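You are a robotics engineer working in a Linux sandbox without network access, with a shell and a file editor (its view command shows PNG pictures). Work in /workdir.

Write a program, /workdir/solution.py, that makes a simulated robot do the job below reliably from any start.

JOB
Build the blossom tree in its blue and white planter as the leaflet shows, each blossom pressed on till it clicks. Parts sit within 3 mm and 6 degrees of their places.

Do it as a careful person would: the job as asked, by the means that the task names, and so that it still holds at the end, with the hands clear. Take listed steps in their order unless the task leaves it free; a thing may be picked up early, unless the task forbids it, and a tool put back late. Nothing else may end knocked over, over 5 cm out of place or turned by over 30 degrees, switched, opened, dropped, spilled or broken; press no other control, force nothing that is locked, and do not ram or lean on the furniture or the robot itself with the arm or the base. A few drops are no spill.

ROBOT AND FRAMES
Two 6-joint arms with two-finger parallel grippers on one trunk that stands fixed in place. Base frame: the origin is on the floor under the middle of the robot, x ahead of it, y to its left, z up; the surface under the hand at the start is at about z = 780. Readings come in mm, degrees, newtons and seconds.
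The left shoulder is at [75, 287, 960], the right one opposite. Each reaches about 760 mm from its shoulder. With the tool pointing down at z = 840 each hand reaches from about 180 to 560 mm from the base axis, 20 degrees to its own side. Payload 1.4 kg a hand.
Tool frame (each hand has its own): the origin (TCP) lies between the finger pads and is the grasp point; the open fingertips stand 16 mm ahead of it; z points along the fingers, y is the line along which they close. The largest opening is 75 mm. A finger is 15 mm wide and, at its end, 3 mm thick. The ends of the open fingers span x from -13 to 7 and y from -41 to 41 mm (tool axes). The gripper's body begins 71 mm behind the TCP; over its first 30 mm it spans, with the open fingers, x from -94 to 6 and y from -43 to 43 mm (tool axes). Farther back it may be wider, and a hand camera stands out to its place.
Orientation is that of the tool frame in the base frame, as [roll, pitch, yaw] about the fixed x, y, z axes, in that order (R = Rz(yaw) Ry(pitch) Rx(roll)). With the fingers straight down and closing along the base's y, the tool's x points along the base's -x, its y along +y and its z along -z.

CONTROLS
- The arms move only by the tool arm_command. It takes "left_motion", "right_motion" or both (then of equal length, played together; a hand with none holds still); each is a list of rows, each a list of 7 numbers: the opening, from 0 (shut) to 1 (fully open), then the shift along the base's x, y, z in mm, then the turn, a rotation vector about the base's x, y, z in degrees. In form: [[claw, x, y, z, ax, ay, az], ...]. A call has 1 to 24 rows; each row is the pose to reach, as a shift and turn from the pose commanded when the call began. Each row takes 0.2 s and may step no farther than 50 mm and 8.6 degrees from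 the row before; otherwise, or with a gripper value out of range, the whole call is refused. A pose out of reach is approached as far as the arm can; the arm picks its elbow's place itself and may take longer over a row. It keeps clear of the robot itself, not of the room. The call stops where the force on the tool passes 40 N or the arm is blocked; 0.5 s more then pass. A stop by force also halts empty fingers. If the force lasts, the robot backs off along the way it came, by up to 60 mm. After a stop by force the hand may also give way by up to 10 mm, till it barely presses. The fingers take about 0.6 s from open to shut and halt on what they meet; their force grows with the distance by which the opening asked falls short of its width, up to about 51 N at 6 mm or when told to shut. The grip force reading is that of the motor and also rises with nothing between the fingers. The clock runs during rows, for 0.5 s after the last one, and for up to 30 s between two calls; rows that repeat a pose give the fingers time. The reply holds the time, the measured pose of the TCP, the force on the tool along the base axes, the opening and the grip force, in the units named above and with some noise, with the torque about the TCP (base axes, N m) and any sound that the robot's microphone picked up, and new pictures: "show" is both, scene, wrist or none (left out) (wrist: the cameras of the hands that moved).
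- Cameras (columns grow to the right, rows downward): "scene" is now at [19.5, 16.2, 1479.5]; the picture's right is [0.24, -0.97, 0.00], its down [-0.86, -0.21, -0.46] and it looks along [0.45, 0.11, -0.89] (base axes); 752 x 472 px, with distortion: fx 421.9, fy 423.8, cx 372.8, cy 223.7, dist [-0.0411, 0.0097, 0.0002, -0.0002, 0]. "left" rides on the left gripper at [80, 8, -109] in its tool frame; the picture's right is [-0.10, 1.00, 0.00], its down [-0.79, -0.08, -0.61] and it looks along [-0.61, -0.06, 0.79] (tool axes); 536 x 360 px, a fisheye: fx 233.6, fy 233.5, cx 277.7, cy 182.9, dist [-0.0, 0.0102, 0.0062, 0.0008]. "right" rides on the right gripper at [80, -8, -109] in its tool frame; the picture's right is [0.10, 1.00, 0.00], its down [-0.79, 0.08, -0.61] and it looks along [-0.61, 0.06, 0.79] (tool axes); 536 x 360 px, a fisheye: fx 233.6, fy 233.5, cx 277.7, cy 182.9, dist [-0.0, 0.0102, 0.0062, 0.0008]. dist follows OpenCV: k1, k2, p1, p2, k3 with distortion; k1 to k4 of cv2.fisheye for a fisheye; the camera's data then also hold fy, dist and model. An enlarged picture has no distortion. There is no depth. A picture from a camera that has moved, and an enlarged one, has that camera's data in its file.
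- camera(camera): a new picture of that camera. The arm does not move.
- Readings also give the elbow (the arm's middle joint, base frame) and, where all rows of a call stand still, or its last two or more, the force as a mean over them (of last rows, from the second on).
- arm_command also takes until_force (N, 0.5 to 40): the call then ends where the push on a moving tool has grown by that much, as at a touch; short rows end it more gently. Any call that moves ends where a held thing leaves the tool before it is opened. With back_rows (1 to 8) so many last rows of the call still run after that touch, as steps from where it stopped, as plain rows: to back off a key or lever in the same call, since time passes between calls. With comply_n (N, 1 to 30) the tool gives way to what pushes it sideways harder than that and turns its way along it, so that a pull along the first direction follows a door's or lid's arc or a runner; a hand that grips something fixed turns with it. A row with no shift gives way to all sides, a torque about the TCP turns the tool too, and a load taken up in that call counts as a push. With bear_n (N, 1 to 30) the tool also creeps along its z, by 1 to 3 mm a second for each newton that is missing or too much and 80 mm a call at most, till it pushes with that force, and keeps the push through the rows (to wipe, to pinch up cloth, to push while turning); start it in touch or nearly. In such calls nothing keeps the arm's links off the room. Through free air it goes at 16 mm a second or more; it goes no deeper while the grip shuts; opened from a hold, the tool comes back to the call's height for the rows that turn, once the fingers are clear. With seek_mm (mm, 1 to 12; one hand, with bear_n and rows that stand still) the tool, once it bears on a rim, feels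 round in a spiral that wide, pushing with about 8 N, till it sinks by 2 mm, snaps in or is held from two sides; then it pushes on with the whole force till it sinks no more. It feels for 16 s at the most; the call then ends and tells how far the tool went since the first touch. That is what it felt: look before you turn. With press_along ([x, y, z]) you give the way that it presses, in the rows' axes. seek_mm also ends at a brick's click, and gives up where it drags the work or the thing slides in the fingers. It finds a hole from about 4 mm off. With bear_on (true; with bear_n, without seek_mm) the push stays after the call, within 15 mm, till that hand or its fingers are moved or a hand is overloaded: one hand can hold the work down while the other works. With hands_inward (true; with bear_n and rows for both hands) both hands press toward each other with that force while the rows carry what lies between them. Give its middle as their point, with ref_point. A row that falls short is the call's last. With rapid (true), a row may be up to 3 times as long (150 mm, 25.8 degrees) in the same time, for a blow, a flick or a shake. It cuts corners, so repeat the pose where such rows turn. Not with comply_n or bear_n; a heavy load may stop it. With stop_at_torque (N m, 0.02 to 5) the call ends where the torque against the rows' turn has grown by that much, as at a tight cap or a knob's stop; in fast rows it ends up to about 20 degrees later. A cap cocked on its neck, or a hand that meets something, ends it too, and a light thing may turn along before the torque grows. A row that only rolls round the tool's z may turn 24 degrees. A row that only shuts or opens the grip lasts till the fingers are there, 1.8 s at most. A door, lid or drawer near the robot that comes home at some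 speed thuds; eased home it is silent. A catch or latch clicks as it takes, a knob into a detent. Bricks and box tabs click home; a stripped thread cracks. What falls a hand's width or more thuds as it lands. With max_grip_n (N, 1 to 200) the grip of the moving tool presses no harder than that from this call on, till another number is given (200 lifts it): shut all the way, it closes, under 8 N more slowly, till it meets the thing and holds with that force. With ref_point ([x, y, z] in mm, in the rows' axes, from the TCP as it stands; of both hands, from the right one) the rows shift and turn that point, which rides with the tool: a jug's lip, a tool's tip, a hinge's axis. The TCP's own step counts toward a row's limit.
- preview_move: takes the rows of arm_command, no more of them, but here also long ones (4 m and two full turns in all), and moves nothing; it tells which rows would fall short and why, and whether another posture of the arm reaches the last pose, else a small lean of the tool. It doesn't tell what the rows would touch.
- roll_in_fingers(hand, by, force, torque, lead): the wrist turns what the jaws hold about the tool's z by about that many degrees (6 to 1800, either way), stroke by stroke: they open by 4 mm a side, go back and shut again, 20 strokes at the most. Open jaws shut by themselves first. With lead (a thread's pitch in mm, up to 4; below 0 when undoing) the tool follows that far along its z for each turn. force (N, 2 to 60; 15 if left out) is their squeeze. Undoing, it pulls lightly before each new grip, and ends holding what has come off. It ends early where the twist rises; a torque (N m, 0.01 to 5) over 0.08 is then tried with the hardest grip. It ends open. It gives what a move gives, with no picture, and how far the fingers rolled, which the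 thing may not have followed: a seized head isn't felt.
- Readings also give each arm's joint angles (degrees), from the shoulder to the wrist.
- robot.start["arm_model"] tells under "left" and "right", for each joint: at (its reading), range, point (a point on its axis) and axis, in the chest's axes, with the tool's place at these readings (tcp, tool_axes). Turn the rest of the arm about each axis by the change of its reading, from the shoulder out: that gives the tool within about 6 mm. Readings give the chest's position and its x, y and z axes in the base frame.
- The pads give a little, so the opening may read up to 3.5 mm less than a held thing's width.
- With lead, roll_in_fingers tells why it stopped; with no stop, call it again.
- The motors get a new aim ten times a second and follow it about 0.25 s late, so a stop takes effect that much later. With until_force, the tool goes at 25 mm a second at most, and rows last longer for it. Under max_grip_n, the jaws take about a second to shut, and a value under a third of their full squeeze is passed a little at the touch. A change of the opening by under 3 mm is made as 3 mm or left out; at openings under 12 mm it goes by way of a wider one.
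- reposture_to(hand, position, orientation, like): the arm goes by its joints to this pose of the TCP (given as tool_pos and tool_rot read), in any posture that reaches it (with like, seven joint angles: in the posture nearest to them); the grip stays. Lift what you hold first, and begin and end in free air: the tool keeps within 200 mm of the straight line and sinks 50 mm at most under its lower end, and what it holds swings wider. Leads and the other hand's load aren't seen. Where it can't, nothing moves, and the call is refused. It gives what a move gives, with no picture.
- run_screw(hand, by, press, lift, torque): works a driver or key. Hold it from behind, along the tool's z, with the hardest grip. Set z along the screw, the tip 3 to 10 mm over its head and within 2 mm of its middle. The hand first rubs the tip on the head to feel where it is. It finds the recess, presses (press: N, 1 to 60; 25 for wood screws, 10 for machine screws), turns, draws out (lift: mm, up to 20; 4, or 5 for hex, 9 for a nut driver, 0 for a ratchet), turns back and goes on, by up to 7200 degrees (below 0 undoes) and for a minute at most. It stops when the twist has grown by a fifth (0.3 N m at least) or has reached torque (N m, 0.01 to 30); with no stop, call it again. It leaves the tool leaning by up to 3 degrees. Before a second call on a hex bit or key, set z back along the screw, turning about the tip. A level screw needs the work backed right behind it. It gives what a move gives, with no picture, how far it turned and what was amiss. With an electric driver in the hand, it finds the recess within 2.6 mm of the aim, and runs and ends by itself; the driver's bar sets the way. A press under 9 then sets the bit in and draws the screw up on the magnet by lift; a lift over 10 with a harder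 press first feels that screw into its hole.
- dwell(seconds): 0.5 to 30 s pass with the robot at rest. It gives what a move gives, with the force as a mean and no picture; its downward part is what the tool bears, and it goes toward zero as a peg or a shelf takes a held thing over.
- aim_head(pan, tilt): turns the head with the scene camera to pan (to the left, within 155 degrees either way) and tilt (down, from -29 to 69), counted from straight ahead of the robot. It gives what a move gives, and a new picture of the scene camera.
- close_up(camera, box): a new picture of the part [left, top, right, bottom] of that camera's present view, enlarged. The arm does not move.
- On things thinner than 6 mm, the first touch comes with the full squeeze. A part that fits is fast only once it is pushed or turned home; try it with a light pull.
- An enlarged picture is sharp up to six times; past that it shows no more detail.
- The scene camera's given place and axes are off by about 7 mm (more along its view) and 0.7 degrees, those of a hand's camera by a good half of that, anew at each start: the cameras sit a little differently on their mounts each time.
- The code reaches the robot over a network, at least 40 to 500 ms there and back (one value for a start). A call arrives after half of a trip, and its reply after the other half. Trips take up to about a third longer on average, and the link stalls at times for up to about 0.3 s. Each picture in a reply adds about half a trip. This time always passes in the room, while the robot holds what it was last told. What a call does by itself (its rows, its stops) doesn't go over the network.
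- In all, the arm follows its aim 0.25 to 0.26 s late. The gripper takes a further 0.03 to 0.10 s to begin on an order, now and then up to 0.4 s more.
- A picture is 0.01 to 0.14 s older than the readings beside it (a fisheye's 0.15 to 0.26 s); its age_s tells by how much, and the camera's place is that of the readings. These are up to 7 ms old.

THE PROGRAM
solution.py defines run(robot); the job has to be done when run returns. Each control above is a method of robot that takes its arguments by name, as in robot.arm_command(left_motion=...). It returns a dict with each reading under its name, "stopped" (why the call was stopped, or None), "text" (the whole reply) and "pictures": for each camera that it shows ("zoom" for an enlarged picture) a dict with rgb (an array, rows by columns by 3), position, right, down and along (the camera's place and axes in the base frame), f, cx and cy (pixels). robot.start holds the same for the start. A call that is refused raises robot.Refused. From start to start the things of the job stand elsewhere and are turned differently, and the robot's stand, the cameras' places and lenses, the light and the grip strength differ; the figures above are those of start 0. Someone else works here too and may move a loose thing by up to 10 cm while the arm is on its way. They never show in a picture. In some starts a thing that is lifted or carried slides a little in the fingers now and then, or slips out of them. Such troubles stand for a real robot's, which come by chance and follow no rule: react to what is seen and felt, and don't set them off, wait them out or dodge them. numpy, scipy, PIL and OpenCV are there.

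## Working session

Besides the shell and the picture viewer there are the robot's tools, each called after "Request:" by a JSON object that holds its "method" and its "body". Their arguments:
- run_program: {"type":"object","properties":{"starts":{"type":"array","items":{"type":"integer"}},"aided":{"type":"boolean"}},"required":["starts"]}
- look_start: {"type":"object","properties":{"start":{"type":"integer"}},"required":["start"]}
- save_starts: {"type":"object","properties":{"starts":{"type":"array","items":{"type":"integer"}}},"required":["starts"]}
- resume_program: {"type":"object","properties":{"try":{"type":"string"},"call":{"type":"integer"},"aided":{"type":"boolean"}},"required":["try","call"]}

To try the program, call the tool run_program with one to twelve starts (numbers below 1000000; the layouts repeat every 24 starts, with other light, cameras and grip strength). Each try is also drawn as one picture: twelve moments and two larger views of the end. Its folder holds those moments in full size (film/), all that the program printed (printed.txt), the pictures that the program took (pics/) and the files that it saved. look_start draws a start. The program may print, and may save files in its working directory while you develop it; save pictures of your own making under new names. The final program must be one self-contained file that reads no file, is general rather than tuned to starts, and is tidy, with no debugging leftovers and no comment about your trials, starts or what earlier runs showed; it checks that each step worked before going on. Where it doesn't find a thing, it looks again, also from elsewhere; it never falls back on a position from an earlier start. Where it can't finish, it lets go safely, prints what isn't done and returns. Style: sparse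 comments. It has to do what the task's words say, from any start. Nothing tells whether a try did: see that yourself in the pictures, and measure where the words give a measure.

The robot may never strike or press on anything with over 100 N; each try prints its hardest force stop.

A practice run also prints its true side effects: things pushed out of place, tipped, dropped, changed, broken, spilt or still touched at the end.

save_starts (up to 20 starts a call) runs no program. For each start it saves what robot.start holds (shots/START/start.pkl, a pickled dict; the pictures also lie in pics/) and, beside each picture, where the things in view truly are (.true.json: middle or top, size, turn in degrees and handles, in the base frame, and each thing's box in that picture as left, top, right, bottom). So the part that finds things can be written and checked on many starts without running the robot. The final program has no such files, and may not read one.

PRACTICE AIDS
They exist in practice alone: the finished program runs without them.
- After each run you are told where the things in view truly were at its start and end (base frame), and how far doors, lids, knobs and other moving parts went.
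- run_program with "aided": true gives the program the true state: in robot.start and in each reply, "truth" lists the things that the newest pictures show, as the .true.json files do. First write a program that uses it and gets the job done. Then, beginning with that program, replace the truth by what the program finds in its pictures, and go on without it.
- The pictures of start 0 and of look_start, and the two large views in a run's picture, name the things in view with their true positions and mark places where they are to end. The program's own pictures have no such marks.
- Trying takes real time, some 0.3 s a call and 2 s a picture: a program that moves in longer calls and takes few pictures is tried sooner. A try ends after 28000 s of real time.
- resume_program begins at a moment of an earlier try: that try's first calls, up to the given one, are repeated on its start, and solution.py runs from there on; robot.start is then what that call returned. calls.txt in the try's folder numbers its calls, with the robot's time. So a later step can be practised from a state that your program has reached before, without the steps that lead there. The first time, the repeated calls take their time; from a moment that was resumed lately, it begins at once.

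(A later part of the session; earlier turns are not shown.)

```bash
cd /workdir/dev; cat src/g_plan.py src/h_find.py
```

```text
# ---------------------------------------------------------------- choosing grips and ways

HOVER = 65.0
RETREAT = 36.0
LIFT = 18.0
GAPE = 16.0
CLUTTER = TABLE + 80


class Grip:
    """A tool pose in a part's frame, the part's width there and how much less good it is than the best."""

    def __init__(self, pose, width, cost):
        self.pose, self.width, self.cost = pose, width, cost


def gripper_points(opening):
    return np.vstack([FINGERS[0].skin + Y * opening / 2, FINGERS[1].skin - Y * opening / 2, PALM.skin])


def grips_across(point, axis, width, spins, tilts, cost=0.0, depth=6.0):
    """Grips whose jaws close square to the axis; at tilt 0 the fingers point against it."""
    axis = unit(vec(*axis))
    grips = []
    for closing in about(axis, spins) @ square_to(axis):
        for pointing in about(closing, tilts) @ -axis:
            pose = frame(np.stack([np.cross(closing, pointing), closing, pointing], 1), point)
            grips.append(Grip(pose @ shift(2, 0, -depth), width, cost))
    return grips


def grips_on_limb(nodes, index, part, spins, tilts, cost=0.0):
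    a, b = np.array(nodes[index]), np.array(nodes[index + 1])
    node = a + part * (b - a)
    return grips_across(node[:3], (b - a)[:3], 2 * node[3], spins, tilts, cost)


@functools.cache
def grips_of(shape):
    """The grips on a part in which the jaws touch nothing else of it."""
    round_about, steep, square = np.arange(0, 360, 15), np.arange(-70, 71, 10), np.r_[-140:-39:10, 40:141:10]
    if shape is PLATE:
        grips = grips_across(STONE + 24 * UP, UP, 26, round_about, steep)
    elif shape is TRUNK:
        grips = [grip for index, part, cost in ((1, 0.6, 0), (2, 0.5, 0), (2, 0.75, 0), (3, 0.6, 0.1), (4, 0.45, 0.3))
                 for grip in grips_on_limb(STEM, index, part, round_about, np.arange(-90, 91, 10), cost)]
        grips += [grip for at in SOCKETS for grip in grips_across(at - 7 * UP, UP, 15.2, [0, 90, 180, 270], steep, 0.6)]
    elif shape is ENVELOPE:
        grips = (grips_across((0, 0, 48), UP, 5, [90, 270], steep, depth=9)
                 + grips_across((0, 0, 49), UP, 28, [0, 180], np.arange(-70, 71, 5), 0.1, depth=9))
    elif shape is BLOSSOM:
        spins, tilts = np.arange(0, 360, 36), np.arange(-97.5, 98, 7.5)
        grips = (grips_across((0, 0, 15.5), UP, 31, spins, tilts, depth=9)
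                 + grips_across((0, 0, 15.5), UP, 32, spins + 18, tilts[1::2], 0.4, depth=9)
                 + grips_across((0, 0, 3.5), -UP, 12.2, spins, np.arange(-45, 46, 7.5), 0.5, depth=11.5))
    else:
        places = ([(LONG_LIMB, 0, 0.4, 0.1), (LONG_LIMB, 1, 0.5, 0.4), (LONG_LIMB, 1, 0.9, 0.5)] if shape is LONG else
                  [(SHORT_LIMB, 0, 0.7, 0.1), (SHORT_LIMB, 1, 0.2, 0.3), (SHORT_TWIG, 1, 0.2, 0.3)])
        knob = (LONG_PINS if shape is LONG else SHORT_PINS)[1] - 1.5 * UP
        grips = (grips_across((0, 0, 9), UP, 14.5, round_about, steep, depth=10)
                 + grips_across(knob, UP, 10.4, round_about, steep, 1.2, depth=9))
        grips += [grip for nodes, index, part, cost in places for grip in grips_on_limb(nodes, index, part, round_about, square, cost)]
    way_in = np.array([backed(np.eye(4), distance) for distance in (0, 10, 20, 35)])
    return [g for g in grips if shape.distance(apply(g.pose, gripper_points(g.width + 6)), 5) > 1
            and shape.distance(apply(g.pose @ way_in, gripper_points(g.width + GAPE)).reshape(-1, 3), 5) > 3]


def pinches(branch, pin):
    """Grips, in the branch's frame, with one jaw on a blossom and the other under the twig that bears it."""
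    grips = []
    for R in (spin(np.arange(0, 360, 15))[:, None, None, :3, :3] @ about(X, [-12, 0, 12])[:, None]
              @ about(X, 90) @ about(UP, [0, 180])).reshape(-1, 3, 3):
        lean = np.degrees(np.arcsin(abs(R[2, 2])))
        for under in (10, 12, 14, 17, 20):
            pose, width = frame(R, pin + (22 - under) / 2 * UP) @ shift(2, 0, -10), 22 + under
            if branch.distance(apply(pose, gripper_points(width + 2)), 1) > 0:
                grips.append(Grip(pose, width, (under - 10) / 10 + lean / 30))
                break
    return grips


def strain(hand, poses):
    """How awkward it is to hold the tool at these poses; inf where it cannot be done."""
    q = hand.posture(poses)
    room = hand.arm.room(q)
    sight = np.degrees(np.arcsin(rotate(poses[..., :3, :3], unit(hand.camera.nominal[:3, 3]))[..., 2]))
    cost = ramp(room, 20, 5) + 1.5 * ramp(q[..., 2], 48, 21) + ramp(sight, 30, 0) + ramp(sight, 32, 100) + ((q[..., 4] - 90) / 70) ** 2 + (q[..., 5] / 200) ** 2
    return np.where(room > 5, cost, np.inf)


def backed(pose, distance):
    return pose @ shift(0, 0, -distance)


class Seat(Body):
    """A pose on a base part, or on the table, where a part may be put, and how much less good it is than the best."""

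    def __init__(self, base, local, cost=0.0):
        super().__init__(local, base)
        self.cost = cost


class Plan:
    def __init__(self, hand, grip, seat, cost):
        self.hand, self.grip, self.seat, self.cost = hand, grip, seat, cost


def cheapest_chain(cost, extra, goals, legs):
    """The least total and the (place, hold) pairs of a chain of shared holds from place 0 to one of the last places."""
    final = np.arange(len(cost)) >= len(cost) - goals
    togo, layers = np.where(final, extra, np.inf), []
    for _ in range(legs):
        layers.append(cost + togo[:, None])
        togo = extra + np.where(final, 0, (cost + layers[-1].min(0)).min(1))
        total, togo[0] = togo[0], np.inf
    place, chain = 0, []
    while np.isfinite(total) and not final[place]:
        onward = layers.pop()
        hold = (cost[place] + onward.min(0)).argmin()
        chain += [(place, hold), (onward[:, hold].argmin(), hold)]
        place = chain[-1][0]
    return total, chain


class Planner:
    def __init__(self, rig):
        self.rig = rig

    def swept(self, hand, q, opening, load=()):
        """Points of the gripper and of its load at each posture."""
        points = [apply(inv(hand.pose) @ thing.pose, thing.shape.skin) for thing in load]
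        return apply(hand.reached(q), np.vstack(points + [gripper_points(opening)]))

    def clearance(self, hand, q, points, obstacles, far):
        links = hand.arm.links(q)
        limbs = [apply(links[:, i + 1], body.shape.skin).reshape(-1, 3) for i, body in enumerate(hand.limbs)]
        points = np.vstack([points.reshape(-1, 3)] + limbs)
        for body in obstacles:
            far += body.shape.margin
            near = points[norm(points - body.middle) < body.shape.radius + max(far, 0)]
            far = body.shape.distance(apply(inv(body.pose), near), far) - body.shape.margin
        return far

    def crowding(self, hand, pose, lift, opening, obstacles):
        """How tight it is for the gripper to come to the pose and to rise from it; inf where it would touch."""
        q = hand.posture(np.array([pose, backed(pose, 15), backed(pose, RETREAT), moved(pose, lift * UP)]))
        points = self.swept(hand, q, opening)
        fingers, palm = points[..., :-len(PALM.skin), 2].min(), points[..., -len(PALM.skin):, 2].min()
        if fingers < TABLE + 1.5 or palm < TABLE + 18:
            return np.inf
        free = self.clearance(hand, q, points, obstacles, 14)
        return np.inf if free < 2 else 1.5 * ramp(free, 14, 2) ** 2 + 0.4 * ramp(palm, CLUTTER, TABLE + 18)

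    def choose(self, part, goals, stops=()):
        """The first leg of the best way to bring the part to one of the goals, if need be by way of stops, or None."""
        rig, lift = self.rig, DEPTH[part.shape] + LIFT
        others = [thing for thing in rig.things if not thing.rides_on(part)]
        stops = [seat for seat in stops if self.has_room(part, seat, others)]
        seats = [Seat(None, part.pose), *stops, *goals]
        places, holds, cost = np.array([seat.pose for seat in seats]), [], []
        for hand in rig.hands:
            grips = grips_of(part.shape) + [Grip(inv(part.local), hand.width, 0)] * (hand.held is part)
            at = places[:, None] @ np.array([grip.pose for grip in grips])
            cost.append(0.5 * strain(hand, at) + 0.4 * strain(hand, moved(at, lift * UP))
                        + 0.1 * strain(hand, backed(at, RETREAT)) + [grip.cost / 2 for grip in grips])
            holds += [(hand, grip) for grip in grips]
            if isinstance(part.parent, Tool):
                cost[-1][0] = np.inf
                cost[-1][0, -1] = 0 if hand.held is part else np.inf
        cost, extra = np.hstack(cost), np.array([seat.cost for seat in seats])
        checked = cost == 0
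        for it in range(4000):
            self.it = it
            total, chain = cheapest_chain(cost, extra, len(goals), 4 if stops else 1)
            if not chain:
                break
            for place, hold in chain:
                if not checked[place, hold]:
                    hand, grip = holds[hold]
                    cost[place, hold] += self.crowding(hand, places[place] @ grip.pose, lift, grip.width + GAPE, others)
                    checked[place, hold] = True
                    break
            else:
                return Plan(*holds[chain[0][1]], seats[chain[1][0]], total)
        return None

    def ease(self, part):
        """What it costs to take the part from where it is."""
        plan = self.choose(part, [Seat(None, part.pose)])
        return plan.cost / 2 if plan else np.inf

    def has_room(self, part, seat, others):
        points = apply(seat.pose, part.shape.skin)
        if seat.parent:
            points = points[points[:, 2] > seat.pose[2, 3] + DEPTH[part.shape] + 4]
        need = 4 if seat.parent else 15
        return all(other.shape.distance(apply(inv(other.pose), points), need) >= need for other in others)

    def pinch(self, seat):
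        """The best hand and grip to squeeze a blossom onto the pin of this seat, or None."""
        branch, options, plan = seat.parent, [], None
        for grip in pinches(branch.shape, seat.local[:3, 3]):
            pose = branch.pose @ grip.pose
            options += [(grip.cost + strain(hand, pose) + 0.1 * strain(hand, backed(pose, RETREAT)), hand, grip)
                        for hand in self.rig.hands]
        for cost, hand, grip in sorted(options, key=lambda option: option[0]):
            best = plan.cost if plan else np.inf
            if cost < best:
                cost += self.crowding(hand, branch.pose @ grip.pose, 0, grip.width + GAPE, self.rig.things)
            if cost < best:
                plan = Plan(hand, grip, seat, cost)
        return plan

    def insight(self, eye, hand, seat):
        """How much a camera at eye adds to the hand's own, for setting what it holds into the seat."""
        part, base, place = hand.held, seat.parent, seat.pose[:3, 3]
        scene = hand.bodies + [thing for thing in self.rig.things if thing not in (part, base) and thing.shape is not PLATE]
        rim = apply(base.pose, base.shape.skin)
        rim = rim[(norm(rim - place) < 1.5 * part.shape.radius) & (rim[:, 2] > place[2] - 25)]
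        seen = [share_seen(eye, points[::1 + len(points) // 50], scene) for points in (apply(part.pose, part.shape.skin), rim)]
        return min(seen) * norm(np.cross(unit(eye - place), unit(hand.camera.pose[:3, 3] - place)))

    def viewpoints(self, hand, seat):
        """Postures, the best first, in which the other hand sees more than the head of this hand's work at the seat."""
        spotter, place = self.rig.other(hand), seat.pose[:3, 3] + 15 * UP
        R = (about(UP, np.arange(0, 360, 20))[:, None, None] @ about(Y, np.arange(100, 171, 14))[:, None]
             @ about(UP, np.arange(0, 360, 45))).reshape(-1, 3, 3)
        poses = np.vstack([frame(R, place - R @ (20, 0, distance)) for distance in (150, 220)])
        poses = poses[spotter.arm.room(spotter.posture(poses)) > 8]
        eyes = (poses @ spotter.camera.local)[:, :3, 3]
        poses, eyes = poses[eyes[:, 2] > place[2] + 45], eyes[eyes[:, 2] > place[2] + 45]
        gain = np.array([self.insight(eye, hand, seat) for eye in eyes]) - norm(eyes - place) / 1500
        least = self.insight(self.rig.head.pose[:3, 3], hand, seat)
        obstacles = self.rig.things + hand.bodies
        for i in np.argsort(-gain):
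            q = spotter.posture(poses[i:i + 1])
            points = self.swept(spotter, q, spotter.width)
            if gain[i] > least and points[..., 2].min() > CLUTTER and self.clearance(spotter, q, points, obstacles, 50) >= 50:
                yield q[0]

    def room_around(self, hand):
        """The gap between the hand, with its load, and the table or the nearest thing."""
        load = [thing for thing in self.rig.things if thing.rides_on(hand.tool)]
        points = self.swept(hand, hand.q[None], hand.width, load)
        obstacles = [thing for thing in self.rig.things if thing not in load]
        return self.clearance(hand, hand.q[None], points, obstacles, min(50, points[..., 2].min() - TABLE))

    def route(self, hand, goal):
        """Postures that lead to the goal, clear of the known things and above the unknown ones."""
        if not np.isfinite(goal).all():
            raise Trouble(f'the {hand.side} arm cannot reach that far')
        load = [thing for thing in self.rig.things if thing.rides_on(hand.tool)]
        obstacles = [thing for thing in self.rig.things if thing not in load] + self.rig.other(hand).bodies
        opening = max(hand.width, hand.opening)
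        ends = np.array([hand.q, goal])
        places = hand.reached(ends)[:, :3, 3]
        tight = [self.clearance(hand, q[None], self.swept(hand, q[None], opening, load), obstacles, 25) for q in ends]
        chance = np.random.default_rng(0)

        def clear(a, b):
            q = np.linspace(a, b, int(np.abs(b - a).max() / 2.5) + 2)[1:]
            away = norm(hand.reached(q)[:, None, :3, 3] - places)
            need = np.minimum((0.6 * np.array(tight) + 0.1 * away).min(1), 20)
            points = self.swept(hand, q, opening, load)
            if (points[..., 2].min(1) < np.minimum(CLUTTER, TABLE + away.min(1) * 0.8)).any():
                return False
            return all(self.clearance(hand, q[i:i + 3], points[i:i + 3], obstacles, 20) >= need[i:i + 3].min()
                       for i in range(0, len(q), 3))

        for attempt in range(150):
            rise = np.minimum(chance.uniform(0.5, 1.5, (2, 1)) * 2 * attempt, 35) * vec(0, -1, 0.2, 0.4, 0, 0)
            vias = ends + rise + chance.normal(0, min(attempt / 3, 15), (2, 6)) * (attempt > 8)
            way = [hand.q, *vias[:2 * (attempt > 0)], goal]
            if (attempt == 0 or hand.arm.room(vias).min() > 0) and all(map(clear, way, way[1:])):
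                return way[1:]
        raise Trouble(f'there is no free way for the {hand.side} arm')


# ---------------------------------------------------------------- finding things

GOOD = 0.62
LOOKOUTS = [(10, 60), (40, 57), (-25, 57), (5, 69)]
ON_RACK = {TRUNK: (-20, 55), ENVELOPE: (100, 55), LONG: (-30, -45), SHORT: (35, -45)}
BLOB_AREA = {PLANTER: (1200, 14000), PLATE: (1500, 16000), TRUNK: (500, 7000), ENVELOPE: (200, 2200),
             LONG: (150, 2200), SHORT: (150, 2000), BLOSSOM: (90, 3000)}


@functools.cache
def ways_to_lie(shape):
    """Poses in which the part rests on a level at z = 0, other than upright."""
    if shape is PLANTER:
        return []
    if shape is BLOSSOM:
        turns = [about(Y, -55), about(Y, 180)]
    else:
        i = np.arange(1500) + 0.5
        down = about(UP, 137.5 * i) @ X * np.sqrt(1 - (1 - i / 750) ** 2)[:, None] + (1 - i / 750)[:, None] * UP
        height = ((shape.points - shape.skin.mean(0)) @ down.T).max(0)
        lowest = height <= np.where(down @ down.T > 0.9, height, np.inf).min(1)
        down = down[lowest & (down[:, 2] > -0.9) & (height < 2.5 * height.min() + 8)]
        turns = [about(unit(np.cross(d, -UP)), np.degrees(np.arccos(-d[2]))) for d in down]
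    return [frame(R, (0, 0, -(shape.points @ R[2]).min())) for R in turns]


def cover(view, bodies):
    mask = np.zeros(view.rgb.shape[:2], np.uint8)
    for body in bodies:
        local = apply(inv(view.pose) @ body.pose, body.shape.points)
        for piece in np.split(local, body.shape.first[1:-1]):
            if piece[:, 2].min() > 15:
                cv2.fillConvexPoly(mask, cv2.convexHull(view.pixels(piece).round().astype(np.int32)), 1)
    return cv2.dilate(mask, np.ones((5, 5), np.uint8)) > 0


def best_fit(view, thing, pose, scene, reach, maps):
    """Slides the thing on its level, up to reach mm from the pose, to where it suits the picture best."""
    trial = Body(pose, shape=thing.shape)
    middle = trial.middle
    miss, score = find_shift(view, [trial], scene, reach * view.scale(middle), maps)
    return score, moved(pose, view.on_level(view.project(middle) + miss, middle[2]) - middle)


class Finder:
    def __init__(self, rig):
        self.rig, self.belief = rig, rig.belief

    def spots(self, view, thing):
        """Rays' points on the work area with the thing's colour that no known thing explains."""
        shape, rig = thing.shape, self.rig
        colour = shape.colours[0]
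        known = [t for t in rig.scene if not t.rides_on(thing) and (t.shape.colours[0] in (colour, 'white', 'black') or not t.name)]
        mask = ((likeness(view.rgb, colour) > 0.4) & ~cover(view, known)).astype(np.uint8)
        count, labels = cv2.connectedComponents(cv2.dilate(mask, np.ones((3, 3), np.uint8)))
        found = []
        for label in range(1, count):
            uv = np.argwhere((labels == label) & (mask > 0))[:, ::-1]
            point = view.on_level(uv.mean(0), TABLE + (70 if shape is TRUNK else 20))
            area, (least, most) = len(uv) / view.scale(point) ** 2, BLOB_AREA[shape]
            if least < area < most and 130 < point[0] < 720 and abs(point[1]) < 620:
                found.append(point)
        return found

    def guesses(self, view, thing, point, rests, step):
        """Scores and poses of the thing near the point, best first."""
        shape, maps, found = thing.shape, {}, []
        scene = [body for hand in self.rig.hands for body in hand.bodies]
        for rest in rests:
            round_about = shape is BLOSSOM and abs(rest[2, 2]) > 0.9
            for yaw in np.arange(0, 72 if round_about else 360, step):
                pose = spin(yaw) @ rest
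                middle = apply(pose, shape.middle)
                pose = moved(pose, view.on_level(view.project(point), middle[2]) - middle)
                found.append(best_fit(view, thing, pose, scene, 12 + 0.4 * shape.radius, maps))
        return sorted(found, key=lambda item: -item[0])

    def settle(self, thing, pose):
        """Puts the thing into the belief afresh, resting at about this pose."""
        upright = tilt_of(pose) < 1
        height = 0.3 if upright and thing.shape in (PLANTER, PLATE, RACK) else 4
        lean = 0.3 if upright and thing.shape in (PLANTER, PLATE, RACK, BLOSSOM) else 2 if upright else 10
        thing.parent, thing.local = None, pose
        self.belief.add(thing, [12, 12, height, lean, lean, 8])

    def identify(self, view, thing, point, rests):
        saved, trials = self.belief.save(), []
        guesses = self.guesses(view, thing, point, rests, 12)
        for pose in [pose for score, pose in guesses[:4] if score > max(0.2, 0.8 * guesses[0][0])]:
            self.settle(thing, pose)
            support = self.belief.fit([view], [thing], self.rig.scene).get(thing, 0)
            if support >= GOOD:
                trials.append((support + find_shift(view, [thing], self.rig.scene, 1)[1], self.belief.save()))
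            self.belief.restore(saved)
        if trials:
            self.belief.restore(max(trials, key=lambda trial: trial[0])[1])
        return bool(trials)

    def turn_planter(self, view, planter):
        """The rim looks the same both ways round; the dark hole tells which end is which."""
        marks = HOLE + SOIL * UP + box((-3, -3, 0), (3, 3, 0))
        light = [view.sample(view.project(apply(planter.pose @ spin(a), marks))[None]).mean() for a in (0, 180)]
        if light[1] < light[0]:
            self.settle(planter, planter.pose @ spin(180))
            self.belief.fit([view], [planter], self.rig.scene)
        return min(light) < 0.9 * max(light)

    def level_under(self, view, point, thing):
        """The height of the planter or rack where the ray through the point meets one, else that of the table."""
        eye, level = view.pose[:3, 3], TABLE
        for other in self.rig.things:
            if other.shape in (PLANTER, PLATE, RACK) and not other.rides_on(thing):
                back = inv(other.pose)
                t = other.shape.hits(apply(back, eye), unit(point - eye)[None] @ back[:3, :3].T).min()
                level = max(level, eye[2] + t * unit(point - eye)[2])
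        return level

    def locate(self, thing, camera, whole):
        """Looks for a thing in a camera's whole picture, enlarging each likely spot."""
        rig, shape, spots = self.rig, thing.shape, []
        if thing.slot is None:
            self.belief.add(thing, [1] * 6)
        for point in self.spots(whole, thing):
            rests = [shift(0, 0, TABLE + RACK_TOP)] if shape in ON_RACK else []
            for level in {TABLE, self.level_under(whole, point, thing)} if thing in rig.things else [TABLE]:
                lying = [moved(rest, (level + 2) * UP) for rest in ways_to_lie(shape)]
                rests += lying + [shift(0, 0, level + BOARD_TOP / 2 * (shape is BLOSSOM))] * (shape not in ON_RACK)
            score = self.guesses(whole, thing, point, rests, 24)[0][0]
            spots.append((score - (thing in rig.things) * norm(point - thing.middle) / 1500, point, rests))
        for _, point, rests in sorted(spots, key=lambda spot: -spot[0])[:4]:
            view = rig.zoom(camera, point, 1.2 * shape.radius + 25)
            if view and self.identify(view, thing, point, rests) and (shape is not PLANTER or self.turn_planter(view, thing)):
                if thing not in rig.things:
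                    rig.things.append(thing)
                return True
        return False

    def track(self, root, camera):
        """Follows the planter or the rack, with all that is on it, to where it was moved. Gives the parts seen."""
        rig, start, maps, found = self.rig, root.local, {}, []
        group = [thing for thing in rig.things if thing.rides_on(root) and thing.shape is not RACK]
        view = group and rig.zoom(camera, root.middle, root.shape.radius + 110)
        if not view:
            return []
        for yaw in range(-30, 31, 6):
            root.local = start @ spin(yaw)
            middle = np.mean([thing.middle for thing in group], 0)
            miss, score = find_shift(view, group, rig.scene, 125 * view.scale(middle), maps)
            found.append((score, moved(root.local, view.on_level(view.project(middle) + miss, middle[2]) - middle)))
        root.local = start
        saved = self.belief.save()
        self.settle(root, max(found, key=lambda item: item[0])[1])
        support = rig.look([camera], np.mean([thing.middle for thing in group], 0), root.shape.radius + 30, group)
        seen = [thing for thing in group if support.get(thing, 0) >= GOOD]
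        if not seen:
            self.belief.restore(saved)
        return seen

    def recognise(self, thing, seats, camera):
        """Looks whether the thing sits in one of the seats."""
        rig, saved, trials = self.rig, self.belief.save(), []
        for place in {tuple(seat.pose[:3, 3].round()) for seat in seats}:
            view = rig.zoom(camera, vec(*place) + thing.shape.middle * UP, thing.shape.radius + 40)
            for seat in [seat for seat in seats if view and norm(seat.pose[:3, 3] - place) < 1]:
                self.seat(thing, seat)
                support = self.belief.fit([view], [t for t in rig.things if t.rides_on(thing.root)], rig.scene)
                trials.append((support.get(thing, 0), self.belief.save()))
                self.belief.restore(saved)
        support, state = max(trials, key=lambda trial: trial[0], default=(0, saved))
        self.belief.restore(state if support >= GOOD else saved)
        return support >= GOOD

    def seat(self, thing, seat):
        thing.parent, thing.local = seat.parent, seat.local
        self.belief.add(thing, [1, 1, 2, 3, 3, 3])

    def locate_stand(self, view):
        """The leaflet's stand, from the outline of its sheet."""
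        stand, maps = Body(shape=STAND, name='leaflet'), {}

        def best_of(poses, reach):
            return max((best_fit(view, stand, pose, self.rig.scene, reach, maps) for pose in poses), key=lambda f: f[0])

        _, pose = best_of([frame(about(UP, yaw), (x, y, TABLE)) for yaw in (-96, -90, -84)
                           for x in range(280, 581, 60) for y in range(-660, -399, 65)], 50)
        score, stand.local = best_of(pose @ spin(np.arange(-6, 7, 2)), 35)
        if score > 0.22:
            self.rig.things.append(stand)
        return score > 0.22
```

```bash
cd /workdir/dev; cat src/z_dev.py dv2.py lg.sh ov.py mk2.sh; ./lg.sh 028_start2 '.' | cut -c1-170 | tail -90
```

```text
# ---- development only
import pickle, os, time
from PIL import Image
np.set_printoptions(precision=2, suppress=True, linewidth=200)
DOWN = np.diag([-1., 1, -1])
class Dev:
    n = 0; log = []; pics = {}; robot = None; looks = 0; truth = {}; t = 0; out = None
def say(*a):
    if Dev.out is None: Dev.out = open('dev.txt', 'w')
    print(f'[{Dev.n}]', *a, file=Dev.out, flush=True)
import io, glob, json
G = globals()
def freeze(obj, path, robot=None):
    named = {id(v): k for k, v in G.items() if isinstance(v, (Shape, type)) and not k.startswith('_') and getattr(v, '__module__', __name__) == __name__}
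    named.update({id(f): i for i, f in enumerate(FINGERS)})
    class P(pickle.Pickler):
        def persistent_id(self, o):
            if id(o) in named: return ('g', named[id(o)])
            if o is Dev.robot and o is not None: return ('robot',)
            if isinstance(o, np.ndarray) and o.ndim == 3 and o.dtype == np.float32 and o.size > 1e5: return ('pic', Dev.pics.get(float(o[::37, ::41].sum(dtype=np.float64))), o.shape)
    with open(path, 'wb') as f: P(f).dump(obj)
def thaw(path, robot=None):
    files = sorted(glob.glob(os.path.dirname(path) + '/pics/*.png'))
    seen = {}
    class U(pickle.Unpickler):
        def persistent_load(self, k):
            if k[0] == 'g': return FINGERS[k[1]] if isinstance(k[1], int) else G[k[1]]
            if k[0] == 'robot': return robot
            if robot is None and k[1] is not None:
                for f in files[max(0, k[1] - 3):k[1] + 4] + files[::-1]:
                    a = np.array(Image.open(f).convert('RGB')).astype(np.float32)
                    if float(a[::37, ::41].sum(dtype=np.float64)) == keys[k[1]]: return a
            return np.zeros(k[2], np.float32)
    keys = {v: k for k, v in pickle.load(open(os.path.dirname(path) + '/pics.pkl', 'rb')).items()}
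    return U(open(path, 'rb')).load()
def note_pictures(r):
    for p in (r.get('pictures') or {}).values():
        Dev.pics.setdefault(float(np.asarray(p['rgb'], np.float32)[::37, ::41].sum(dtype=np.float64)), len(Dev.pics))
        pickle.dump(Dev.pics, open('pics.pkl', 'wb'))
_init = Rig.__init__
def init(self, robot):
    Dev.robot = robot; note_pictures(robot.start); Dev.truth = robot.start.get('truth'); _init(self, robot)
Rig.__init__ = init
def draw(view, things, scene, gamma=.8):
    im = np.ascontiguousarray((255 * (view.rgb / 255) ** gamma).astype(np.uint8))
    for t in things:
        e = Edges(view, t, scene, 1.5)
        if not e.count: continue
        m, w = e.match(.7)
        for p, ww in zip(e.uv, w):
            cv2.circle(im, tuple((p * 16).round().astype(int)), 14, (0, 255, 255) if ww > .15 else (255, 0, 255), -1, cv2.LINE_AA, 4)
    return im
_call, _fit, _follow = Rig.call, Belief.fit, Rig.follow
def call(self, name, **kw):
    r = _call(self, name, **kw); Dev.n += 1; note_pictures(r)
    if r.get('truth'):
        Dev.truth = r['truth']
    Dev.log.append(dict(n=Dev.n, call=name, kw=kw, **{k: v for k, v in r.items() if k != 'pictures'}))
    for l in r['text'].split('\n'):
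        if any(w in l.lower() for w in ('heard', 'out of reach')): say('HEARD', l)
    if r['stopped']: say('STOP', r['stopped'])
    return r
def fit(self, views, things, scene):
    before = {t: t.local for t in things}; t0 = time.process_time()
    freeze((self, views, things, scene), f'F{Dev.looks+1:03d}.pk')
    r = _fit(self, views, things, scene); Dev.looks += 1
    say(f'look{Dev.looks} {time.process_time()-t0:.1f}s', ' '.join(f'{t.name}:{s:.2f}' + ('' if t.slot is None else '(%.1f,%.1f)' % tuple(norm(gap(t.local, before[t]).reshape(2, 3)))) for t, s in r.items()))
    for i, v in enumerate(views):
        im = draw(v, things, scene); cv2.putText(im, f'{Dev.looks} c{Dev.n}', (3, 16), 0, .6, (255, 0, 255), 2)
        Image.fromarray(im).save(f'L{Dev.looks:03d}_{i}.jpg', quality=88)
    return r
def follow(self, hand, path, free=True):
    q0 = hand.q; _follow(self, hand, path, free)
    Dev.log[-1]['move'] = (hand.side, q0, path[-1], hand.q, hand.aim, hand.sense, hand.bias, hand.held and hand.held.name)
Rig.call, Belief.fit, Rig.follow = call, fit, follow
def dump(): pickle.dump(Dev.log, open('log.pkl', 'wb'))
NAMES = {'planter': PLANTER, 'moss plate': PLATE, 'tree trunk': TRUNK, 'lucky envelope': ENVELOPE, 'long branch': LONG, 'short branch': SHORT, 'blossom': BLOSSOM, 'branch rack': RACK, 'blossom tree leaflet': STAND}
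def compare(rig, only=None):
    T = Dev.truth['things'] if isinstance(Dev.truth, dict) else Dev.truth or []
    o = []
    for b in only or rig.things:
        c = [t for t in T if NAMES.get(t['name']) is b.shape]
        if not c: continue
        t = min(c, key=lambda t: norm(b.middle - t['centre'])); dy = wrap(yaw_of(b.pose) - t['yaw'])
        if b.shape is BLOSSOM: dy = (dy + 36) % 72 - 36
        o.append('%s(%.0f,%.0f,%.0f|%.0f,%.0f/%d)' % (b.name[:5], *(b.middle - t['centre']), dy, tilt_of(b.pose), t['tilt']))
    return ' '.join(o)
def from_truth(rig):
    out = {}
    for t in Dev.truth['things'] if isinstance(Dev.truth, dict) else Dev.truth:
        s = NAMES.get(t['name'])
        if s is None: continue
        T = frame(about(UP, t['yaw']), t['centre']) @ frame(p=-s.middle)
        b = Body(T, None, s, t['name']); rig.things.append(b); out.setdefault(t['name'], []).append(b)
        if s in (RACK, STAND): continue
        flat = s in (PLANTER, PLATE, BLOSSOM)
        if flat: b.local[2, 3] = 788 if 785 < T[2, 3] < 792 else 780
        rig.belief.add(b, [8, 8, .3, .3, .3, 3] if flat else [8, 8, 1, 2, 2, 3])
    return out
def mark(job, *more):
    freeze((job, more), f'C{Dev.n:03d}.pk'); say('CHECKPOINT', Dev.n)
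_run = run
def main(robot): _run(robot)
def run(robot):
    try: main(robot)
    finally: dump()
import glob,json,pickle,os,sys,time
from PIL import Image
HERE='/workdir/dev/'
for _f in sorted(glob.glob(HERE+'src/[a-z]_*.py')):
    if not os.path.basename(_f)[0] in os.environ.get('SKIP',''): exec(compile(open(_f).read(),_f,'exec'))
np.set_printoptions(precision=2,suppress=True,linewidth=170)
def shot(s): return pickle.load(open(f'/workdir/shots/{s}/start.pkl','rb'))

def rundir(n): return sorted(glob.glob(f'/workdir/runs/{n:03d}_*'))[0]
def look_of(run,n): return thaw(f'{rundir(run)}/F{n:03d}.pk')
def log_of(run): return pickle.load(open(rundir(run)+'/log.pkl','rb'))
def sheet(ims,cols,scale=1):
    if scale!=1: ims=[cv2.resize(i,None,fx=scale,fy=scale,interpolation=cv2.INTER_AREA) for i in ims]
    h=max(i.shape[0] for i in ims);w=max(i.shape[1] for i in ims)
    ims=[np.pad(i,((0,h-i.shape[0]),(0,w-i.shape[1]),(0,0))) for i in ims]
    while len(ims)%cols: ims.append(ims[0]*0)
    Image.fromarray(np.vstack([np.hstack(ims[i:i+cols]) for i in range(0,len(ims),cols)])).save(HERE+'m.png')
Belief.fit=_fit
Dev.out=sys.stdout
def true_of(s):
    th={}
    for c in ['scene','left','right']:
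        for t in json.load(open(f'/workdir/shots/{s}/pics/000_{c}.true.json'))['things']: th[t['name'],tuple(t['centre'])]=t
    return list(th.values())
def wire(im,v,b,col=(255,0,255)):
    for a,c in zip(b.shape.first,b.shape.first[1:]):
        P=apply(b.pose,b.shape.points[a:c]); 
        for i,j in {tuple(sorted((s[k],s[k-1]))) for s in ConvexHull(P).simplices for k in range(3)}:
            cv2.polylines(im,[v.project(np.linspace(P[i],P[j],12)).astype(np.int32)],False,col,1)
    return im
def pic_of(f):
    c=json.load(open(f[:-4]+'.json')); c['rgb']=np.array(Image.open(f).convert('RGB')); return c
#!/bin/bash
# lg.sh RUNDIRGLOB [pattern]: condensed dev log
for d in /workdir/runs/$1*; do echo "== $d"; grep -vE '\] look|CHECKPOINT' $d/dev.txt | grep -E "${2:-.}" | sed -e 's/  */ /g' -e 's/\[ /[/g' -e 's/ \]/]/g' | cut -c1-${W:-150}; cat $d/printed.txt | tail -12; done
import sys,glob,numpy as np,cv2
from PIL import Image
run=sorted(glob.glob(f'/workdir/runs/{int(sys.argv[1]):03d}_*'))[0]; cols=int(sys.argv[2]); sc=float(sys.argv[3])
fs=[]
for a in sys.argv[4:]:
    if a[0]=='p': fs+=sorted(glob.glob(f'{run}/pics/{int(a[1:]):03d}_*.png'))
    elif a[0]=='f': fs+=[sorted(glob.glob(f'{run}/film/*'))[int(a[1:])]]
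    else:
        n,*i=a.split('_'); fs+=sorted(glob.glob(f'{run}/L{int(n):03d}_{i[0] if i else "*"}.jpg'))
ims=[np.array(Image.open(f).convert('RGB')) for f in fs]
if os:=__import__('os').environ.get('SQ'): ims=[i[:,(i.shape[1]-min(536,i.shape[1]))//2:][:,:536] for i in ims]
ims=[cv2.resize(i,None,fx=sc,fy=sc,interpolation=cv2.INTER_AREA) for i in ims]
h=max(i.shape[0] for i in ims);w=max(i.shape[1] for i in ims)
ims=[np.pad(i,((0,h-i.shape[0]),(0,w-i.shape[1]),(0,0))) for i in ims]
while len(ims)%cols: ims.append(ims[0]*0)
Image.fromarray(np.vstack([np.hstack(ims[i:i+cols]) for i in range(0,len(ims),cols)])).save('/workdir/dev/m.png')
#!/bin/bash
# mk2.sh [experiment.py] : dev build ; mk2.sh final : clean build
cd /workdir/dev
if [ "$1" = final ]; then cat src/[a-y]_*.py > ../solution.py; else cat src/[a-z]_*.py $1 > ../solution.py; fi
python3 -m py_compile ../solution.py
[44] hover [-0.06 -0.09] [-0.11 0.13] 1.3
[47] hover [-0.49 -0.27] [-0.35 -0.4] 5.5
[48] PECK [-1.35 -1.1 -4.11] [-1.1 1.3 0.1]
[50] seen [-0.98 -0.83 -4.59] [0.64 0.49 -0.34]
[54] sunk [-0.09 -0.91 0.33 -0.15 0.44 -0.27] [0.3 -0.7 0.2]
[59] left [0.89 -0.02 0.42 -0.33 -0.12 -0.3]
[59] PLAN trunk left 0.5 10 [19.85 -2.69 124.65] [0.28 0.32 -0.9] goal
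[68] grasp err [0.2 -0.12 0.97]
[69] width 9.1 10.0
[72] lifted [-0.3 -0.9 -1.6] 9.1
[78] head insight 0.39
[80] spotter [62.16 -6.36 153.04 -30.51 112.25 -34.92] 0.92
[88] hover [-1.82 -1.6] [-1.56 -2.22] 2.5
[89] hover [0.33 0.62] [0.33 0.62] 5.1
[93] hover [-0.44 -0.15] [-1.13 -0.13] 3.4
[94] hover [-0.45 0.41] [-0.45 0.41] 6.1
[95] PECK [-2.3 -2.68 -6.99] [-1. 1. -1.1]
[98] seen [-1.96 -2.08 -7.1] [0.94 1.39 -0.18]
[103] sunk [-1.98 1.81 19.89 -0.08 -0.67 1.24] [0.1 1. -0.3]
[109] sunk [-1.41 1.06 19.32 2.45 0.07 2.8] [-0.9 -0.7 -1.4]
[115] sunk [0.33 -1.32 13.39 0.95 -0.01 0.74] [-0.3 -0.5 -1.]
[121] sunk [0.13 -0.25 -0.67 0.13 0.1 -0.01] [-0.5 -0.5 -0.2]
[126] left [-0.01 0.03 -0.62 0.04 -0.27 0.09]
[126] PLAN envelope left 3.0 28 [0. -8.52 52.52] [0. 0.82 -0.57] goal
[134] grasp err [-0.31 0.01 0.1]
[135] width 27.4 28
[137] lifted [-1.1 0.3 0.3] 27.4
[140] head insight 0.0
[144] hover [1.32 0.11] [0.75 5.84] 4.7
[146] hover [-0.15 0.33] [0.82 -1.3] 4.5
[147] hover [-0.2 1.13] [-0.2 1.13] 5.0
[149] hover [-0.16 0.55] [-0.47 0.86] 5.1
[150] hover [-0.11 -0.81] [-0.11 -0.81] 4.9
[152] hover [0.34 -0.65] [-0.23 -0.21] 5.0
[153] PECK [-0.58 -0.05 -0.51] [-0.4 1.8 1.7]
[154] seen [-0.26 -0.07 -0.26] [0.42 0.63 -0.02]
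[158] hover [-0.23 0.26] [0.19 0.18] 4.7
[159] PECK [0.39 -0.16 -0.43] [0. 0.7 2.]
[160] seen [-0.17 0.1 -0.18] [0.46 0.02 -0.14]
[164] hover [0.37 -0.88] [-0.05 -0.65] 4.8
[165] hover [0.7 -0.44] [0.7 -0.44] 5.0
[167] hover [0.13 0.22] [0.15 -0.06] 4.2
[168] PECK [-1.09 0.65 -4.33] [0.7 0.5 0.]
[169] seen [-0.4 0.26 -4.7] [0.75 1.45 -0.23]
[172] sunk [3.07 -0.65 2.52 0.01 -0.38 0.37] [-0.7 0.2 -1.2]
[176] sunk [3.41 -0.75 0.4 -0.05 0.39 -0.15] [-1.4 2. -0.2]
[179] left [0.59 2.77 -0.66 -1.89 -0.01 0.16]
[179] PLAN envelope left 3.4 28 [0. -8.79 51.77] [0. 0.87 -0.5] goal
[184] grasp err [-0.18 0.29 0.27]
[185] width 27.4 28
[187] lifted [-0.6 0.9 -0.8] 27.4
[190] head insight 0.0
[194] hover [0.03 -0.39] [0.18 -0.39] 5.9
[195] PECK [0.11 -0.2 -1.76] [-0.9 -0.1 0.6]
[196] TROUBLE the planter is not where it was expected
[203] FOUND planter plant(5,6,1|0,1/0)
[203] PLAN envelope left 1.7 27 [-0.12 -8.63 51.28] [0.01 0.87 -0.49] goal
[206] head insight 0.0
[210] hover [-0.56 0.79] [0.13 1.65] 5.4
[212] TROUBLE the planter is not where it was expected
[219] FOUND planter plant(5,6,1|0,1/0)
[219] PLAN envelope left 1.7 27 [-0.36 -9.32 51.2] [0. 0.88 -0.48] goal
[222] head insight 0.0
[226] TROUBLE the planter is not where it was expected
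[233] FOUND planter plant(5,6,0|1,1/0)
[233] PLAN envelope left 1.7 27 [-0.31 -9.12 51.48] [0. 0.88 -0.48] goal
[236] head insight 0.0
[240] TROUBLE the planter is not where it was expected
[247] FOUND planter plant(5,6,0|1,1/0)
[247] PLAN envelope left 1.7 27 [-0.07 -9.2 51.25] [-0. 0.88 -0.48] goal
[250] head insight 0.0
[252] TROUBLE the planter is not where it was expected
[259] FOUND planter plant(5,7,0|1,1/0)
[259] PLAN envelope left 1.7 27 [-0.32 -8.75 51.16] [0. 0.88 -0.48] goal
[262] head insight 0.0
[266] TROUBLE the planter is not where it was expected
[273] FOUND planter plant(5,7,0|1,1/0)
[273] PLAN envelope left 1.7 27 [-0.29 -9.19 51.4] [-0. 0.88 -0.48] goal
[276] head insight 0.0
[280] hover [0.17 -1.15] [0.63 -0.8] 5.2
[282] TROUBLE the planter is not where it was expected
[289] FOUND planter plant(5,7,0|1,1/0)
[289] PLAN envelope left 1.7 27 [0.02 -9.02 51.23] [-0. 0.87 -0.49] goal
[292] head insight 0.0
[296] TROUBLE the planter is not where it was expected
[303] FOUND planter plant(5,7,0|1,1/0)
[303] PLAN envelope left 1.7 27 [0.05 -8.73 51.51] [-0. 0.87 -0.49] goal
[306] head insight 0.0
[310] TROUBLE the planter is not where it was expected
Not done: the envelope could not be fitted
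```

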